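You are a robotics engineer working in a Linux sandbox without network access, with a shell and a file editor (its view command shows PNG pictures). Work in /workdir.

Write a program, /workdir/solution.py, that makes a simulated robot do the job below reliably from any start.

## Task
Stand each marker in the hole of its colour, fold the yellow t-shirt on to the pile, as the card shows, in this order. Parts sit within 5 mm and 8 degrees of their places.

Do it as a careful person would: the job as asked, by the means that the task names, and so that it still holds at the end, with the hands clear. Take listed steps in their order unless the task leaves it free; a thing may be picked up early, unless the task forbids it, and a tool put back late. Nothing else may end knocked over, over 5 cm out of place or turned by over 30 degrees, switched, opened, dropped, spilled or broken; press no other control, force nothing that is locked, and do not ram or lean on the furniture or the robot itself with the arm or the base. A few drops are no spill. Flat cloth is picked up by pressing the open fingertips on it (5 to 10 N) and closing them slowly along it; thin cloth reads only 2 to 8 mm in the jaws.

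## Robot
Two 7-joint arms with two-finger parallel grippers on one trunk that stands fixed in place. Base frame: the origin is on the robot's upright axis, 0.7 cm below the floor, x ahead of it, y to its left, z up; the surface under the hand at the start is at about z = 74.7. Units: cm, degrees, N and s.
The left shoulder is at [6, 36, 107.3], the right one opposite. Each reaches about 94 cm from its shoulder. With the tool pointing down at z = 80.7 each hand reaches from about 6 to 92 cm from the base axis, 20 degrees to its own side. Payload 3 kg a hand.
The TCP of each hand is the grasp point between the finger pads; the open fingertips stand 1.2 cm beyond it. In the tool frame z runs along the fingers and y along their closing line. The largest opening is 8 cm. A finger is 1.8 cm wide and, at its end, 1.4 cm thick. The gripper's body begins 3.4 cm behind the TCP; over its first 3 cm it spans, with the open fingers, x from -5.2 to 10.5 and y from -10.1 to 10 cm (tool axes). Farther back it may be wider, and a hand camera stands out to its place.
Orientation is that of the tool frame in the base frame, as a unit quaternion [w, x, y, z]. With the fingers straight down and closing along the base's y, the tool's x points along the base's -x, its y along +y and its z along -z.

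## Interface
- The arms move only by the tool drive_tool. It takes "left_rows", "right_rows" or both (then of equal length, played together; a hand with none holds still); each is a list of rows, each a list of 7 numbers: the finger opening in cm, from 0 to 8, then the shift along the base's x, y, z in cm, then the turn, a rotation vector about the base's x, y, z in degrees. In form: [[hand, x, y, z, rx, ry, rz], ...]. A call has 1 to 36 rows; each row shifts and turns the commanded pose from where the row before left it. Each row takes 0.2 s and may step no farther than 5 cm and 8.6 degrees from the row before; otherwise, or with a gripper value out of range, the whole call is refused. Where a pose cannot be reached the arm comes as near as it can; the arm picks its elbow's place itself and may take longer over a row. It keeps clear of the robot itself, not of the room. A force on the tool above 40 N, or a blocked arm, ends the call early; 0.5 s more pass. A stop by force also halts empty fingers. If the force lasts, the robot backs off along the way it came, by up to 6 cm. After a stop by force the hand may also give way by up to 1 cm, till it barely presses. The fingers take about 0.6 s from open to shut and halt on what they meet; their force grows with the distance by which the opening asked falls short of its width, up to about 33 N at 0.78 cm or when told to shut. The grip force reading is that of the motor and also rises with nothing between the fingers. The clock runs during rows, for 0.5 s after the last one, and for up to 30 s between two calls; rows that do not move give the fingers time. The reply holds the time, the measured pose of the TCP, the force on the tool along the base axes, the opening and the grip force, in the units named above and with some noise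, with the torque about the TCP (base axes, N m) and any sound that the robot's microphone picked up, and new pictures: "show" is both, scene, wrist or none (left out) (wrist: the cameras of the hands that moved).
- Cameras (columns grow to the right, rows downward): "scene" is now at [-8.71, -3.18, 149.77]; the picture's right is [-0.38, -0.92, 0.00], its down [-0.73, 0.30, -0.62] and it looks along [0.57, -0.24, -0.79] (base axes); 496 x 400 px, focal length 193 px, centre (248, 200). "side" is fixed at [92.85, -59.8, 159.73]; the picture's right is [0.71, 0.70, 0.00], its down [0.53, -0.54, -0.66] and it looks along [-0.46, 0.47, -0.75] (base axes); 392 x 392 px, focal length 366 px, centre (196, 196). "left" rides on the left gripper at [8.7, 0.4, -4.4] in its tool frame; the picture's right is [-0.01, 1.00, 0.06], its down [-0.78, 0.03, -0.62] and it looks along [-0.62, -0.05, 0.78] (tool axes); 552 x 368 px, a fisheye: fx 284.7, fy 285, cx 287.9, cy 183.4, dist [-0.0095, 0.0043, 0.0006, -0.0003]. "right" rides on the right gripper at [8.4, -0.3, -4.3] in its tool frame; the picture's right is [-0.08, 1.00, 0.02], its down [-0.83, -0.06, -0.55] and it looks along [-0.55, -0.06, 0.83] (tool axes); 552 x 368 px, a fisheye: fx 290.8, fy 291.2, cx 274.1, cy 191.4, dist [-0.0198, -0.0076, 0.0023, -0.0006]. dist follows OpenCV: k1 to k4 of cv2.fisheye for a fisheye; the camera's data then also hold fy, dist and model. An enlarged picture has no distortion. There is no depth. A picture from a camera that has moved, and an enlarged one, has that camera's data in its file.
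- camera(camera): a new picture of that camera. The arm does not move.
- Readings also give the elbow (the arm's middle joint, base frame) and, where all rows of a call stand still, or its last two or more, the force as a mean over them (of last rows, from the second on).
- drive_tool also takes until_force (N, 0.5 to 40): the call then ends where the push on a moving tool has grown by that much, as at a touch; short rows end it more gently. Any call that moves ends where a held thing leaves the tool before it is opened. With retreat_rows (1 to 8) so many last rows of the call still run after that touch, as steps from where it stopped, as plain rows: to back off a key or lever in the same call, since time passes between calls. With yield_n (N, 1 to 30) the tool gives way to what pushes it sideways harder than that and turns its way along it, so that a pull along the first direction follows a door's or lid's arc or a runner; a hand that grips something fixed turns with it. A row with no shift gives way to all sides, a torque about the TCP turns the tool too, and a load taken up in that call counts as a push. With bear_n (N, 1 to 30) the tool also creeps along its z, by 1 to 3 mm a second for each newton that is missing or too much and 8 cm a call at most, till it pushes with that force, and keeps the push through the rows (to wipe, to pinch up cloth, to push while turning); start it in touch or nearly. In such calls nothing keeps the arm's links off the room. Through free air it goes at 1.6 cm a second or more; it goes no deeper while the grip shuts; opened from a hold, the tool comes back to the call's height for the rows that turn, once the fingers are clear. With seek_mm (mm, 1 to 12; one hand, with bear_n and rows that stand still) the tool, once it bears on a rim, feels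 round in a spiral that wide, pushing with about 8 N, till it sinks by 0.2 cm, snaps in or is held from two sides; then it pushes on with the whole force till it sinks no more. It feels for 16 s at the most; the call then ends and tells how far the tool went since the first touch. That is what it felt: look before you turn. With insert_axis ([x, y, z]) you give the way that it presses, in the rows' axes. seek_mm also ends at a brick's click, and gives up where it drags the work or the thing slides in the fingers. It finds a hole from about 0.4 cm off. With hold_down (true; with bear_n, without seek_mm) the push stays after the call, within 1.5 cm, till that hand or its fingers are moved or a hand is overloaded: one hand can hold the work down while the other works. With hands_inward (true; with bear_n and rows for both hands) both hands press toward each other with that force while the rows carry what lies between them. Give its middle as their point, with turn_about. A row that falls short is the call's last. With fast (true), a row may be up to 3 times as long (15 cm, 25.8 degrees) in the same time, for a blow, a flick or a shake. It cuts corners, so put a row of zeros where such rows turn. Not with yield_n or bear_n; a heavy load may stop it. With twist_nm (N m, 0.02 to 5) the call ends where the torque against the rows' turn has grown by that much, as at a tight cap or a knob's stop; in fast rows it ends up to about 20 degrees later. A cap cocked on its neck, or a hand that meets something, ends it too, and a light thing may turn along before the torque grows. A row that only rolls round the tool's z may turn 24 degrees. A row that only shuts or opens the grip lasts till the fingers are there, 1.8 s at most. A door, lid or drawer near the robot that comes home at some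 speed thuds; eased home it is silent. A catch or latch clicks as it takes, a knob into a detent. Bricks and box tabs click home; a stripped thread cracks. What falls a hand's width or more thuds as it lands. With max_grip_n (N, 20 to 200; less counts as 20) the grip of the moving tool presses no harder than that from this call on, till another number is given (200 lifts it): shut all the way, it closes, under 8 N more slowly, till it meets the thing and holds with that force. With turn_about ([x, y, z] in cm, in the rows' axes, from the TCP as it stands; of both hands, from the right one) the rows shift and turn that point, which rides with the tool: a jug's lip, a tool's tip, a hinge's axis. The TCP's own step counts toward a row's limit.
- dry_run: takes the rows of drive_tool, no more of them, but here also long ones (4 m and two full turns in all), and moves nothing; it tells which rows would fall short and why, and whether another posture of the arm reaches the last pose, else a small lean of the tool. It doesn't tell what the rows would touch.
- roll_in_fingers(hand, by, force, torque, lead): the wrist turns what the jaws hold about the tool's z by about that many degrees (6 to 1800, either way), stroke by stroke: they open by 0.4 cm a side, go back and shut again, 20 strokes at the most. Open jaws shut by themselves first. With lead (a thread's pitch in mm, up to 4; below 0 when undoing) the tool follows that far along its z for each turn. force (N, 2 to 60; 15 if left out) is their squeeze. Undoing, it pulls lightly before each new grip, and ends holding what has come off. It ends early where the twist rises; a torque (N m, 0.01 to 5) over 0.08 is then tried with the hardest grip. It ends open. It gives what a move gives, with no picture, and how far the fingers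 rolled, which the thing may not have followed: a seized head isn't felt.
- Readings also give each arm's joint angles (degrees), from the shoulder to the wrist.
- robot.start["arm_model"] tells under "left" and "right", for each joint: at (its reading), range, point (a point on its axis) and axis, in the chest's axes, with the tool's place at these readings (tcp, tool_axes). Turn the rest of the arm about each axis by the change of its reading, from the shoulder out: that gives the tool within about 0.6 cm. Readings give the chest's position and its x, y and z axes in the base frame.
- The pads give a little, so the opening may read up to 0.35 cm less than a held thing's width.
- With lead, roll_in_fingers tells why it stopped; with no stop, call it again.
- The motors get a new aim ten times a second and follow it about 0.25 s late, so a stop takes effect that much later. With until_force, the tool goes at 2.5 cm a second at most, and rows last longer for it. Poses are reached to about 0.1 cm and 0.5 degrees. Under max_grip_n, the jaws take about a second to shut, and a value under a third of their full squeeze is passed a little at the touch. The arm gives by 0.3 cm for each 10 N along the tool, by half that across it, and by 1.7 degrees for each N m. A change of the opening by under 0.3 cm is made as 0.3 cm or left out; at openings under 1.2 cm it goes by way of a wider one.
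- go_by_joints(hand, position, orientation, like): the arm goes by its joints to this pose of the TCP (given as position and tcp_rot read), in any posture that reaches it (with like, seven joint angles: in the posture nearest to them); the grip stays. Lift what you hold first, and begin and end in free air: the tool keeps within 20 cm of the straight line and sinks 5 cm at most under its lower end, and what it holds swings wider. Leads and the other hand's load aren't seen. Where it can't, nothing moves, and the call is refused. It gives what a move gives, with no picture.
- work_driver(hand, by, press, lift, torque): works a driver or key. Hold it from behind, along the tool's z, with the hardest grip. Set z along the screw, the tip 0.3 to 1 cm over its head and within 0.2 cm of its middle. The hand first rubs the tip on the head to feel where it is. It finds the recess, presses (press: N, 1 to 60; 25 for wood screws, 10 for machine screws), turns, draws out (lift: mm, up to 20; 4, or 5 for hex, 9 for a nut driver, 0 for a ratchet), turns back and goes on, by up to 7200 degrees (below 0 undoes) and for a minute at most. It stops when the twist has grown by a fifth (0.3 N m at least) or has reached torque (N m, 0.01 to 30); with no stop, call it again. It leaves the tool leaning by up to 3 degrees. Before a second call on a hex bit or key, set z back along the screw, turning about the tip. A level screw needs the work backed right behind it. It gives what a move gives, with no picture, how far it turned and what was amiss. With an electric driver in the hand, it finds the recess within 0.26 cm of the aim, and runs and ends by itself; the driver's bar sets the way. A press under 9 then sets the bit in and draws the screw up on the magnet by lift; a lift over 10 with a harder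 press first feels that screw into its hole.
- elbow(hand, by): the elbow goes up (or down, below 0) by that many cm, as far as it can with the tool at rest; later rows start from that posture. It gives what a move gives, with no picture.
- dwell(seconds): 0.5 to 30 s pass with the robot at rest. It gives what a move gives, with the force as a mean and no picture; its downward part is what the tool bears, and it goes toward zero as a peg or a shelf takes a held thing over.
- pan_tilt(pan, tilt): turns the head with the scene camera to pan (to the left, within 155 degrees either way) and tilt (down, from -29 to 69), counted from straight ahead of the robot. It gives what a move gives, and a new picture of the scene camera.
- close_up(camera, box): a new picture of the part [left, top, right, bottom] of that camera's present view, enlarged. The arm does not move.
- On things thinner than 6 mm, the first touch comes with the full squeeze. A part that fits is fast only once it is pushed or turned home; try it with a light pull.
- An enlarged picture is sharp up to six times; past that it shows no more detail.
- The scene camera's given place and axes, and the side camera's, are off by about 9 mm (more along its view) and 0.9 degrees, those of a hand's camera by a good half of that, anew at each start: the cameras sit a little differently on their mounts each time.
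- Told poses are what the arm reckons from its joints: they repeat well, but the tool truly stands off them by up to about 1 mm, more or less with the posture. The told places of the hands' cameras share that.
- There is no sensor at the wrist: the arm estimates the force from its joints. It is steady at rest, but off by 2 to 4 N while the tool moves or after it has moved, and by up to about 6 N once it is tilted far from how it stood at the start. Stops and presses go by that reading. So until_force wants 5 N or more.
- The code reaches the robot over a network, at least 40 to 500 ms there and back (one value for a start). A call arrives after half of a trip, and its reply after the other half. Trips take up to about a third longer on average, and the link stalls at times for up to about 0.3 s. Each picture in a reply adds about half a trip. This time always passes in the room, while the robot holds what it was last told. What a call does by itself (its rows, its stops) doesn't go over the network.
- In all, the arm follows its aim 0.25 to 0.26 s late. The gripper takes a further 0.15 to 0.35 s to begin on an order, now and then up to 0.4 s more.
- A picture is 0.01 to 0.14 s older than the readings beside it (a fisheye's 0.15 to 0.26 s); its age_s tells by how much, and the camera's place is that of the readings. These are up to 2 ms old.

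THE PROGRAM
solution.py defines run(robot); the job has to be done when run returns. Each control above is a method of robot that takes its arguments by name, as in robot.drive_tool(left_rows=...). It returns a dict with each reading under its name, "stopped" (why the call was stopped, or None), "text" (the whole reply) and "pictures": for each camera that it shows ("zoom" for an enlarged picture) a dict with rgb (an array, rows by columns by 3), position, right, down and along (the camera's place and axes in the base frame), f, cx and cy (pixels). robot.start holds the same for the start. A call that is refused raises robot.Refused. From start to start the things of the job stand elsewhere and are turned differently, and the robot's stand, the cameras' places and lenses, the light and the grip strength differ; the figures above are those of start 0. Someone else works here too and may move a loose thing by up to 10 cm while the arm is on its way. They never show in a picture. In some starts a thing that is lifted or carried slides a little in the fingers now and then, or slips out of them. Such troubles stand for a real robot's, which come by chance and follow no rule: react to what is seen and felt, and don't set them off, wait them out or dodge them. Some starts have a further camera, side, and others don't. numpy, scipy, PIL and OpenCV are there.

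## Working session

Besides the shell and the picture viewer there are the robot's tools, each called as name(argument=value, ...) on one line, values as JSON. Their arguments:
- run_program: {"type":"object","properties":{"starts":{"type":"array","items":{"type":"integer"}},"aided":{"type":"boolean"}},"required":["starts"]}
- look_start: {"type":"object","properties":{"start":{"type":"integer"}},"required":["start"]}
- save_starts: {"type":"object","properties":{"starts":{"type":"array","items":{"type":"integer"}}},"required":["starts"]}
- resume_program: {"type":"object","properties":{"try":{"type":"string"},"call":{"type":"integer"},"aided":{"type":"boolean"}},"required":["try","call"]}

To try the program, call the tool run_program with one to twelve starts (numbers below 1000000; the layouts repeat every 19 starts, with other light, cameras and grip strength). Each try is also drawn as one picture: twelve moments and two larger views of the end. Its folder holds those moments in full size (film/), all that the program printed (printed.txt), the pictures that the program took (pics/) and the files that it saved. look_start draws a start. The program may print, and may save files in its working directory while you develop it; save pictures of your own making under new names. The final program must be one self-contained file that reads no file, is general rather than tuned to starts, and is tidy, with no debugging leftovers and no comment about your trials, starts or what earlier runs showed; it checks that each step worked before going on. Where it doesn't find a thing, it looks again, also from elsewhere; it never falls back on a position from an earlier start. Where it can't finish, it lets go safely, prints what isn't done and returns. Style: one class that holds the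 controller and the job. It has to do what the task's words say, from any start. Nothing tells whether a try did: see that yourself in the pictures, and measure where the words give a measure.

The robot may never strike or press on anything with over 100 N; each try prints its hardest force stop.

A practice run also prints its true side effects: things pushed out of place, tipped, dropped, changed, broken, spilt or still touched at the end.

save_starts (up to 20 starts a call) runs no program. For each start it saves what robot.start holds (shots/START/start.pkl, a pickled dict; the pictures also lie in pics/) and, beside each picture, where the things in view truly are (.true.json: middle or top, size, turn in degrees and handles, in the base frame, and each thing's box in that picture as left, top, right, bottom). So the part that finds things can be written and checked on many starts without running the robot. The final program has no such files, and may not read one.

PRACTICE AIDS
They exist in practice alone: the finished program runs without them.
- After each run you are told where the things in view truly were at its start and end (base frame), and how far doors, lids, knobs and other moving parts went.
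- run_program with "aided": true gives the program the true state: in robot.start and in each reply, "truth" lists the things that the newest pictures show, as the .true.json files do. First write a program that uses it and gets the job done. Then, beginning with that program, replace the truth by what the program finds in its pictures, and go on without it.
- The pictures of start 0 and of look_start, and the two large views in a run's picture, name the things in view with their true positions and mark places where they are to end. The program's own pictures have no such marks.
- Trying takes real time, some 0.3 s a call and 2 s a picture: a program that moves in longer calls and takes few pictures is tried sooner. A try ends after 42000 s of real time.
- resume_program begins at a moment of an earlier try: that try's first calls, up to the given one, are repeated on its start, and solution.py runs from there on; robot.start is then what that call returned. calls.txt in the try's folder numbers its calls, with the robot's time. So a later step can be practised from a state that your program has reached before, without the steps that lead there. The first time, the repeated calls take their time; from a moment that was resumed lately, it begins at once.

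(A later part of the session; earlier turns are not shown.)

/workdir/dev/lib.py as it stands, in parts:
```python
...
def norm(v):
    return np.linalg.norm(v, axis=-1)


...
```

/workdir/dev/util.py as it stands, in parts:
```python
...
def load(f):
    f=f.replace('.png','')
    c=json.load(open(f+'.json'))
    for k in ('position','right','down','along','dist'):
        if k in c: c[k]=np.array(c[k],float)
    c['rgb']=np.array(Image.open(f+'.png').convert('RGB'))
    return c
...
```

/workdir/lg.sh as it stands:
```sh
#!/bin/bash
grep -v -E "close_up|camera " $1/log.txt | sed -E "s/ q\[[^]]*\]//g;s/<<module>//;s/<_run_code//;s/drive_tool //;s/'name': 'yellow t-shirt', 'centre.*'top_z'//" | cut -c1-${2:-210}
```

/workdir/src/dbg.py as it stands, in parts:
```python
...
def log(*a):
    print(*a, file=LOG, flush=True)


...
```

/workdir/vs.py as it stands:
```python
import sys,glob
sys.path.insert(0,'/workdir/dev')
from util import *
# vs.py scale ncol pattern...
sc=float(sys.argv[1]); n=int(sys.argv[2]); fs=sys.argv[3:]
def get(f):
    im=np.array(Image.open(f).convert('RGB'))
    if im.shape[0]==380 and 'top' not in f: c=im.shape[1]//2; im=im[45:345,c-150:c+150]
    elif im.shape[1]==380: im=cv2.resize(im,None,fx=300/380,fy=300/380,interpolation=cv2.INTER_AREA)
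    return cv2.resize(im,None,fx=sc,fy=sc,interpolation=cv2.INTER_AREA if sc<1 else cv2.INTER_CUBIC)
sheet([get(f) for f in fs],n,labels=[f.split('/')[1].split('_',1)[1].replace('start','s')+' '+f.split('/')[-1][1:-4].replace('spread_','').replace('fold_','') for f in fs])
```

```bash
cd /workdir && for s in 12 5 0; do echo == $s; grep "feel_table" runs/021_start$s/log.txt | sed -n 3p | cut -c1-110;  ./lg.sh runs/021_start$s 330 | grep -B3 -m2 "pinch False" | grep -v -E "let_go|park"; ./lg.sh runs/021_start$s 230 | grep "pinch<spread_by_hem" | head -6 | cut -d' ' -f1,5-; done; grep -h "^pinch" runs/021_*/log.txt | grep "left.*right" | sed -E 's/.*, +([0-9.]+) *\]\)\} /\1 /' | sort | tr '\n' ';'
```

```text
== 12
#24 t=39.9 real=42 drive_tool feel_table<survey<run r[55.81, -70.54, 75.02] F[-0.6, 0.0, 7.0] gap2.98 q[-30, 4
#44 t=110.3 real=824 pinch<pinch<spread_by_hem l[59.46, -10.91, 75.37] F[-2.7, -0.2, 7.3] gap0.19 r[56.56, -33.44, 82.38] F[0.0, 2.2, 2.5] gap0.0 
pinch False {'left': array([ 59.33, -10.9 ,  75.33, -99.42,  -0.43,   0.  ,   2.6 ]), 'right': array([ 56.61, -33.43,  85.25,  80.58,  -0.43,   0.  ,   2.6 ])} [7.98, 8.0]
--
#58 t=164.3 real=1369 pinch<pinch<spread_by_hem l[62.7, -2.62, 75.23] F[-2.1, -0.8, 7.5] gap0.25 r[65.12, -27.95, 83.45] F[1.7, 1.2, 0.9] gap0.0 
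pinch False {'left': array([ 62.49,  -2.7 ,  75.32, -83.74,   0.  ,   0.  ,   2.6 ]), 'right': array([ 65.15, -28.02,  85.22,  96.26,   0.  ,   0.  ,   2.6 ])} [8.0, 8.0]
#44 l[59.46, -10.91, 75.37] F[-2.7, -0.2, 7.3] gap0.19 r[56.56, -33.44, 82.38] F[0.0, 2.2, 2.5] gap0.0 
#58 l[62.7, -2.62, 75.23] F[-2.1, -0.8, 7.5] gap0.25 r[65.12, -27.95, 83.45] F[1.7, 1.2, 0.9] gap0.0 
#63 l[61.46, -2.16, 75.26] F[-0.2, -0.4, 6.9] gap0.48 r[64.71, -28.11, 79.57] F[0.2, 1.8, 0.6] gap0.0 
#68 l[61.05, -2.28, 75.28] F[-2.5, -0.3, 7.0] gap0.44 r[64.32, -27.84, 80.87] F[1.1, 0.5, 2.7] gap0.0 
#73 l[60.77, -1.96, 75.25] F[-0.6, -1.1, 6.4] gap0.4 r[63.79, -28.06, 78.95] F[-0.5, 2.0, 1.8] gap0.0 
#86 l[62.3, 3.53, 75.26] F[-2.0, -2.0, 6.8] gap0.34 r[65.91, -24.04, 75.32] F[-1.1, 0.4, 7.2] gap0.21 
== 5
#24 t=50.0 real=43 drive_tool feel_table<survey<run r[49.01, -41.2, 74.54] F[-1.5, 1.1, 7.1] gap3.0 q[3, 26, -
#44 t=132.1 real=1024 pinch<pinch<spread_by_hem l[60.64, 26.44, 74.77] F[-1.1, 1.3, 7.0] gap0.22 r[59.63, -1.92, 74.82] F[0.0, -1.4, 8.0] gap0.0 
pinch False {'left': array([ 60.56,  26.46,  74.84, -92.31,   0.  ,   0.  ,   2.6 ]), 'right': array([59.53, -1.88, 76.72, 87.69,  0.  ,  0.  ,  2.6 ])} [8.0, 7.96]
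--
#49 t=156.5 real=1263 pinch<pinch<spread_by_hem l[60.45, 26.48, 74.75] F[-1.3, 0.7, 7.0] gap0.34 r[58.89, -1.92, 74.8] F[-0.3, -0.7, 6.6] gap0.0 
pinch False {'left': array([ 60.45,  26.36,  74.84, -92.97,   0.  ,   0.  ,   3.1 ]), 'right': array([58.85, -1.95, 78.3 , 87.03,  0.  ,  0.  ,  3.1 ])} [8.0, 8.0]
#44 l[60.64, 26.44, 74.77] F[-1.1, 1.3, 7.0] gap0.22 r[59.63, -1.92, 74.82] F[0.0, -1.4, 8.0] gap0.0 
#49 l[60.45, 26.48, 74.75] F[-1.3, 0.7, 7.0] gap0.34 r[58.89, -1.92, 74.8] F[-0.3, -0.7, 6.6] gap0.0 
#54 l[60.39, 26.21, 74.78] F[-1.8, 0.6, 7.2] gap0.33 r[59.19, -1.33, 74.85] F[2.3, -0.2, 7.2] gap0.33 
== 0
#24 t=42.5 real=38 drive_tool feel_table<survey<run r[51.34, -64.76, 75.88] F[-3.6, 3.0, 8.1] gap3.0 q[-21, 33
#44 t=119.6 real=917 pinch<pinch<spread_by_hem l[64.13, 6.99, 76.13] F[1.6, 1.2, 6.1] gap0.0 r[67.86, -21.76, 76.1] F[-0.4, -0.5, 7.3] gap0.54 
pinch False {'left': array([ 64.05,   6.9 ,  76.18, -82.71,   0.  ,   0.  ,   2.6 ]), 'right': array([ 67.77, -21.77,  76.18,  97.29,   0.  ,   0.  ,   2.6 ])} [7.99, 7.99]
--
#136 t=485.9 real=3984 pinch<pinch<fold_hem_up l[67.6, 1.08, 76.7] F[-1.2, 2.0, 5.6] gap0.0 r[65.11, -6.14, 76.67] F[-2.0, 4.1, 9.3] gap0.46 
pinch False {'left': array([  67.9 ,    2.35,   80.8 , -108.21,  -20.01,    0.  ,    3.6 ]), 'right': array([ 65.25,  -5.95,  76.42,  71.79, -20.01,   0.  ,   3.6 ])} [7.99, 7.99]
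#44 l[64.13, 6.99, 76.13] F[1.6, 1.2, 6.1] gap0.0 r[67.86, -21.76, 76.1] F[-0.4, -0.5, 7.3] gap0.54 
#49 l[63.59, 6.57, 76.13] F[1.1, 2.4, 7.4] gap0.46 r[67.41, -21.5, 76.15] F[-1.9, -0.4, 7.3] gap0.43 
#58 l[33.94, 8.37, 76.53] F[-0.3, 0.9, 7.2] gap0.35 r[62.08, 10.81, 76.3] F[-0.6, 1.9, 6.8] gap0.43 
#66 l[65.65, 10.89, 76.17] F[-0.8, 0.0, 7.6] gap0.41 r[66.69, -17.91, 76.16] F[0.0, -0.9, 7.0] gap0.41 
#95 l[67.32, 4.79, 76.16] F[-0.2, -0.3, 6.6] gap0.32 r[68.77, -21.97, 76.15] F[-1.2, 0.4, 6.9] gap0.22 
#104 l[65.46, 10.64, 76.21] F[-1.4, 1.5, 5.8] gap0.24 r[67.79, -17.51, 76.12] F[-0.1, 1.5, 7.5] gap0.43 
2.6 [0.13, 0.52];2.6 [0.17, 0.34];2.6 [0.2, 0.46];2.6 [0.2, 0.4];2.6 [0.23, 0.26];2.6 [0.24, 0.43];2.6 [0.26, 0.36];2.6 [0.26, 0.39];2.6 [0.27, 0.21];2.6 [0.28, 0.45];2.6 [0.32, 0.22];2.6 [0.34, 0.18];2.6 [0.34, 0.21];2.6 [0.35, 0.43];2.6 [0.36, 0.49];2.6 [0.38, 0.25];2.6 [0.4, 0.26];2.6 [0.4, 0.38];2.6 [0.41, 0.41];2.6 [0.43, 0.26];2.6 [0.43, 0.41];2.6 [0.43, 0.43];2.6 [0.43, 0.46];2.6 [0.44, 0.5];2.6 [0.45, 0.41];2.6 [0.47, 0.53];2.6 [0.49, 0.46];2.6 [0.52, 0.43];2.6 [7.97, 7.99];2.6 [7.98, 8.0];2.6 [7.99, 7.99];2.6 [8.0, 7.75];2.6 [8.0, 7.8];2.6 [8.0, 7.96];2.6 [8.0, 8.0];2.6 [8.0, 8.0];3.1 [0.19, 0.47];3.1 [0.34, 0.37];3.1 [0.46, 0.43];3.1 [7.98, 8.0];3.1 [8.0, 7.8];3.1 [8.0, 8.0];3.4 [0.21, 0.38];3.4 [0.38, 0.37];3.4 [0.43, 0.44];3.4 [0.43, 0.56];3.4 [0.43, 0.84];3.4 [0.49, 0.4];3.4 [0.49, 0.57];3.4 [0.59, 0.43];3.4 [0.66, 0.46];3.4 [0.68, 0.29];3.6 [0.33, 0.33];3.6 [0.38, 0.5];3.6 [0.4, 0.3];3.6 [0.46, 0.53];3.6 [0.72, 0.48];3.6 [7.98, 7.74];3.6 [7.99, 7.99];3.6 [8.0, 7.76];3.6 [8.0, 7.77];3.6 [8.0, 7.98];4.1 [0.63, 0.39];4.1 [0.65, 0.65];4.1 [7.96, 8.0];4.1 [8.0, 8.0];4.1 [8.0, 8.0];4.4 [0.44, 0.34];4.4 [0.46, 0.4];4.4 [0.83, 0.74];4.4 [0.86, 0.46];4.6 [0.47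, 0.36];4.6 [0.71, 0.4];5.4 [0.73, 0.63];
```

```bash
cd /workdir && python3 - <<'E'
import pickle,json,glob,numpy as np
s=pickle.load(open('shots/0/start.pkl','rb'))
for h in ('left','right'):
    m=s['arm_model'][h]; print(h,m['range'])
print(s['arm_model']['left'])
E
grep -h -E "^pile" runs/021_*/log.txt | awk '{print $NF, $(NF-1), $(NF-2)}' | uniq | tr '\n' ';'; python3 vs.py 0.6 10 $(ls runs/021_start{1,6,7,8,16}/v*.png | grep -v -E "top|fold_shirt")
```

```text
left [[-164.0, 164.0], [-99.0, 99.0], [-164.0, 164.0], [6.0, 174.0], [-164.0, 164.0], [-33.0, 179.0], [-209.0, 119.0]]
right [[-164.0, 164.0], [-99.0, 99.0], [-164.0, 164.0], [6.0, 174.0], [-164.0, 164.0], [-33.0, 179.0], [-209.0, 119.0]]
{'at': [29.63, 24.31, 6.65, 80.78, -2.82, 75.08, 36.46], 'range': [[-164.0, 164.0], [-99.0, 99.0], [-164.0, 164.0], [6.0, 174.0], [-164.0, 164.0], [-33.0, 179.0], [-209.0, 119.0]], 'point': [[6.0, 36.0, 0.0], [6.0, 36.0, 0.0], [17.31, 29.57, 28.8], [23.33, 25.05, 25.43], [55.13, 2.09, 23.5], [55.13, 2.09, 23.5], [62.21, -3.14, 12.8]], 'axis': [[0.0, 0.0, -1.0], [0.4944, 0.8692, 0.0], [-0.3578, 0.2035, -0.9114], [0.5827, 0.8113, -0.0476], [-0.7775, 0.5737, 0.2576], [0.5937, 0.8047, -0.0002], [0.0001, 0.0001, 1.0]], 'slides': [False, False, False, False, False, False, False], 'tcp': [62.21, -3.14, 2.8], 'tool_axes': [[-1.0, -0.0008, 0.0001], [-0.0008, 1.0, -0.0001], [-0.0001, -0.0001, -1.0]]}
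-8.7] [51.8 middle;-18.15] 51.8 [;-18.12] 49. [;-13.71] 52.2 [;20.85] [53. middle;3.84] [51.8 middle;-4.69] [51.8 middle;-1.48] [51. middle;14.48] [52.2 middle;10.7] [57. middle;4.87] [52.2 middle;-6.93] [53.4 middle;
```

View /workdir/tmp/a.png

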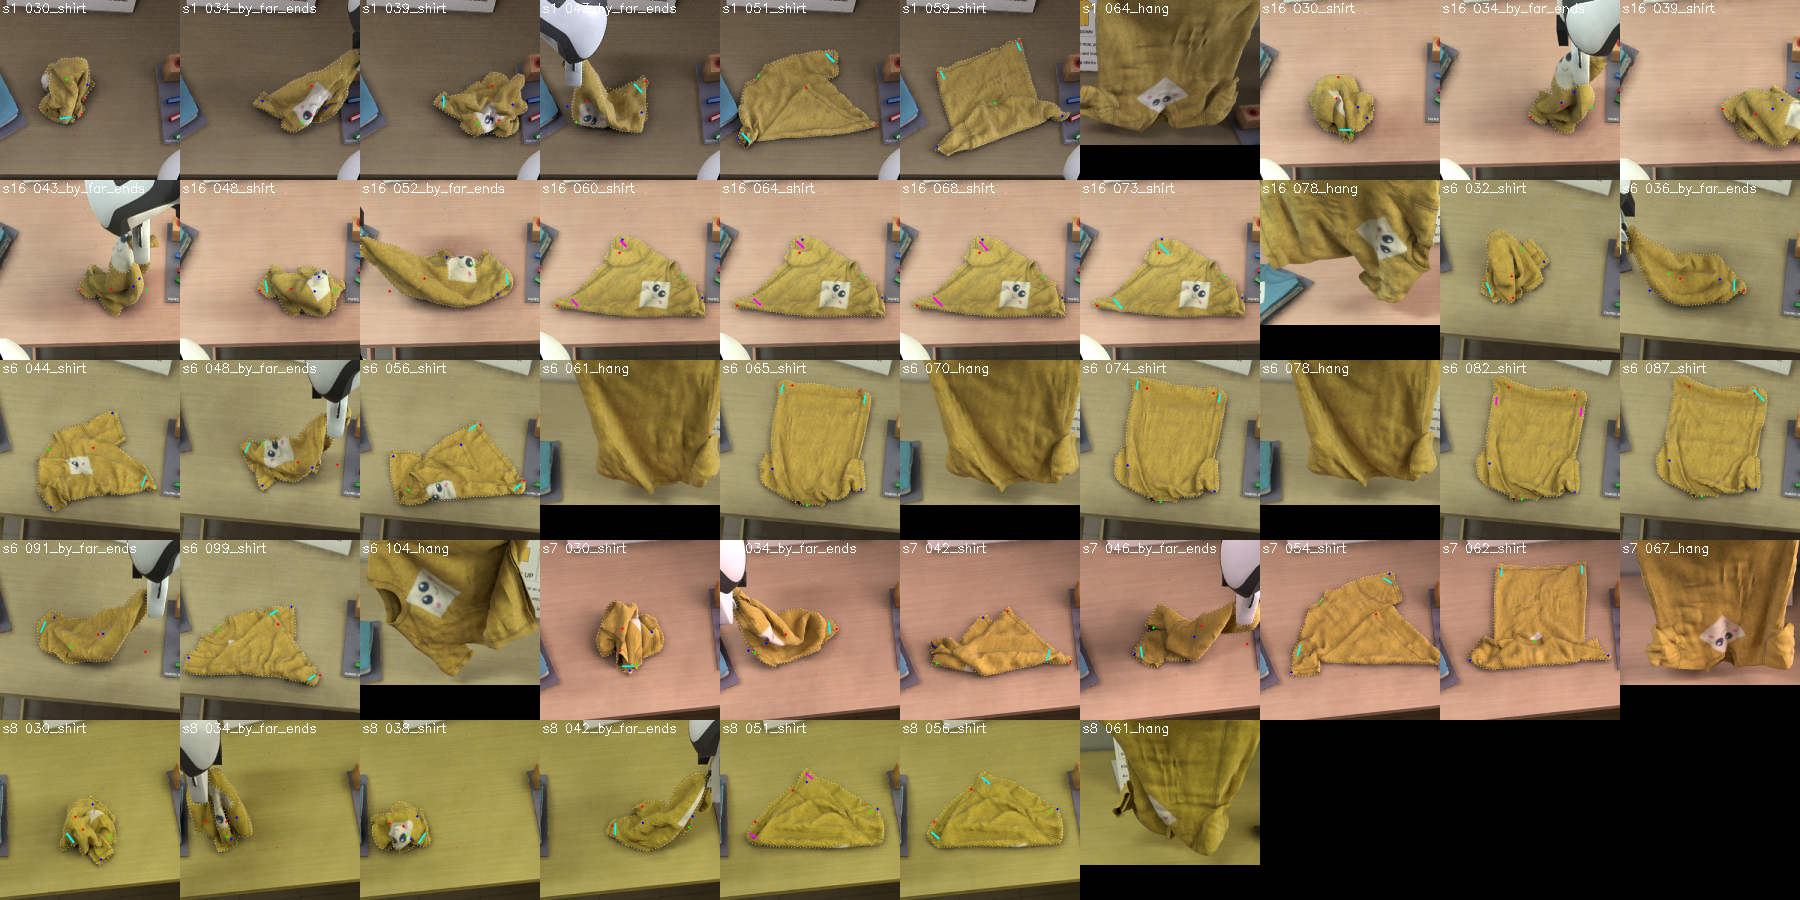

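```bash
cd /workdir && python3 - <<'E'
import re,glob,ast,numpy as np
np.set_printoptions(precision=1,suppress=True)
for f in sorted(glob.glob('runs/021_*/log.txt')):
    L=open(f).read().split('\n'); pl=[l for l in L if l.startswith('pile')][0]; print(f[9:16],re.findall(r'(length|width)=([\d.]{4})',pl))
    for a,b in zip(L,L[1:]):
        if a.startswith('seen') and b.startswith('fit False') and float(b.split()[-1])>.82 and '{' in a:
            t=ast.literal_eval(a[a.index('{'):]); c=np.array(t['own_corners']); 
            print('  ',a.split()[2],b[10:].replace('0.    99.  ',''),'hem',np.linalg.norm(c[0]-c[1]).round(1),'len',np.linalg.norm(c[:2].mean(0)-t['neck']).round(1),{k:v for k,v in t.items() if k in('top_z','open','lying_open','spread')})
print(t)
E
grep -h "^top" runs/021_start{0,2,11}/log.txt
```

```text
start0/ [('length', '21.9'), ('width', '18.2')]
   1220 [ 49.3   -7.49 -84.34   0.94   1.37 100.11] 0.907 hem 30.6 len 36.3 {'top_z': 77.8}
   1387 [  46.71   -3.5  -179.41    1.02    1.91  103.16] 0.951 hem 30.0 len 41.7 {'top_z': 77.6}
   1331 [  46.93   -2.01 -179.9     1.      0.98   99.42] 0.942 hem 27.9 len 41.6 {'top_z': 77.7}
   1319 [  47.87   -4.   -177.11    0.99    3.09  102.42] 0.939 hem 30.4 len 40.4 {'top_z': 78.3}
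   1327 [  48.39   -3.71 -176.57    1.      1.39  100.04] 0.937 hem 28.5 len 39.8 {'top_z': 77.4}
start1/ [('length', '22.1'), ('width', '18.3')]
start11 [('length', '22.4'), ('width', '18.6')]
   1367 [ 47.45  -7.14 176.55   1.02  -1.64  99.6 ] 0.932 hem 31.8 len 40.6 {'top_z': 78.0}
   1359 [  47.34   -7.32 -181.56    1.01    0.72  100.29] 0.935 hem 31.6 len 40.4 {'top_z': 77.7}
   1371 [  48.25   -7.39 -182.19    1.01    1.81   99.9 ] 0.935 hem 31.1 len 39.9 {'top_z': 77.3}
   1376 [ 48.5   -7.37 178.52   1.01  -5.16  95.77] 0.936 hem 29.9 len 39.6 {'top_z': 77.1}
   1322 [ 46.44  -6.61 176.21   1.     0.95  99.57] 0.924 hem 31.3 len 41.2 {'top_z': 77.9}
   1327 [ 47.29  -7.13 177.34   0.99   0.34  99.4 ] 0.931 hem 31.0 len 40.7 {'top_z': 77.5}
   1344 [ 47.63  -7.63 179.6    1.   -14.05  96.65] 0.937 hem 31.0 len 40.2 {'top_z': 77.1}
start12 [('length', '21.8'), ('width', '18.4')]
   1357 [  54.78  -12.04 -168.88    1.01   -0.26   99.62] 0.936 hem 30.9 len 41.7 {'top_z': 77.1}
   1354 [  55.68  -11.98 -169.79    1.      2.09   99.33] 0.929 hem 31.0 len 40.3 {'top_z': 76.9}
start16 [('length', '21.8'), ('width', '17.9')]
start2/ [('length', '22.0'), ('width', '18.2')]
   1302 [ 47.91   3.62 177.55   0.98   3.32  99.69] 0.933 hem 27.6 len 40.2 {'top_z': 77.4}
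   1304 [ 48.25   3.57 175.29   0.98   0.09  99.56] 0.938 hem 27.8 len 40.2 {'top_z': 77.3}
   1303 [ 48.71   3.33 177.54   0.98  -6.13  95.04] 0.94 hem 28.3 len 39.7 {'top_z': 77.4}
start3/ [('length', '21.9'), ('width', '18.5')]
   1368 [ 50.74  -5.83 -77.71   1.    -0.69  99.84] 0.921 hem 29.6 len 40.0 {'top_z': 75.9}
   1325 [  52.59   -2.65 -180.47    0.99    2.     99.59] 0.937 hem 29.2 len 40.1 {'top_z': 75.9}
   1321 [  53.04   -4.2  -178.89    0.99    1.1    99.66] 0.934 hem 28.7 len 39.6 {'top_z': 76.0}
   1316 [  53.4    -4.69 -176.46    0.99    0.13  100.  ] 0.933 hem 28.1 len 38.9 {'top_z': 76.5}
start4/ [('length', '21.7'), ('width', '18.1')]
   1145 [ 47.15  -3.42 -14.51   0.94   4.87 100.52] 0.85 hem 17.9 len 34.7 {'top_z': 78.1}
   1324 [ 49.37  -6.22 -83.18   0.99   0.92  99.59] 0.946 hem 30.1 len 39.9 {'top_z': 77.5}
   1363 [  49.87   -2.02 -176.7     1.      1.57   99.8 ] 0.936 hem 29.0 len 41.7 {'top_z': 77.3}
start5/ [('length', '21.9'), ('width', '18.4')]
   1351 [  49.54    9.84 -176.94    0.99    3.04   99.91] 0.934 hem 30.3 len 39.8 {'top_z': 76.6}
start6/ [('length', '22.0'), ('width', '18.4')]
   1207 [ 57.86   8.93 173.51   0.96   2.78 100.28] 0.901 hem 22.6 len 39.5 {'top_z': 78.0}
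   1200 [ 58.65  10.8  172.18   0.95   3.34 100.65] 0.892 hem 22.4 len 37.5 {'top_z': 77.6}
   1160 [ 58.5   10.46 171.07   0.95   3.02 100.24] 0.875 hem 22.3 len 36.8 {'top_z': 77.7}
   1150 [ 59.16  10.3  171.84   0.94   2.05  99.94] 0.859 hem 22.0 len 36.2 {'top_z': 77.6}
start7/ [('length', '22.0'), ('width', '18.3')]
start8/ [('length', '22.0'), ('width', '18.3')]
{'name': 'yellow t-shirt', 'centre': [58.0, 9.9, 74.9], 'corners': [[42.9, -5.3, 74.5], [74.1, -7.9, 75.4], [78.5, 22.0, 75.3], [46.6, 26.4, 75.2]], 'top_z': 77.6, 'own_corners': [[77.1, 17.8, 74.6], [75.0, -4.1, 74.5], [42.9, -4.4, 75.0], [52.6, 24.4, 74.4]], 'lies_open': 0.75, 'neck': [40.5, 13.5, 74.6]}
top {'name': 'yellow t-shirt', 'centre': [44.4, 31.4, 80.8], 'corners': [[33.5, 20.6, 79.7], [54.0, 22.8, 79.4], [55.2, 37.6, 79.5], [38.5, 40.7, 79.3]], 'top_z': 84.2, 'own_corners': [[57.5, 30.2, 80.8], [53.6, 23.9, 79.4], [35.9, 22.9, 80.0], [47.3, 38.7, 78.6]], 'lies_open': 0.26, 'neck': [52.7, 29.5, 81.8]}
top {'name': 'yellow t-shirt', 'centre': [48.5, 37.1, 80.0], 'corners': [[40.3, 28.0, 80.6], [60.9, 29.1, 78.4], [60.5, 43.6, 78.7], [39.6, 45.2, 79.2]], 'top_z': 82.9, 'own_corners': [[53.1, 45.2, 78.2], [56.7, 32.9, 78.4], [50.4, 36.3, 79.5], [48.6, 44.2, 79.2]], 'lies_open': 0.28, 'neck': [60.1, 38.6, 78.3]}
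top {'name': 'yellow t-shirt', 'centre': [54.2, 18.6, 80.1], 'corners': [[43.0, 10.3, 78.1], [60.5, 6.9, 79.7], [68.6, 24.6, 79.0], [52.6, 33.8, 75.7]], 'top_z': 83.7, 'own_corners': [[68.6, 24.6, 79.0], [61.5, 7.5, 79.6], [46.8, 11.6, 76.6], [55.0, 32.2, 78.6]], 'lies_open': 0.31, 'neck': [62.3, 17.7, 81.8]}
```

```bash
cd /workdir && python3 vs.py 1.5 4 runs/021_start11/v058* runs/021_start12/v093* runs/021_start5/v061* runs/021_start4/v105* runs/021_start2/v059* runs/021_start3/v077* runs/021_start0/v102* runs/021_start2/v132*
```

```text
(no output)
```

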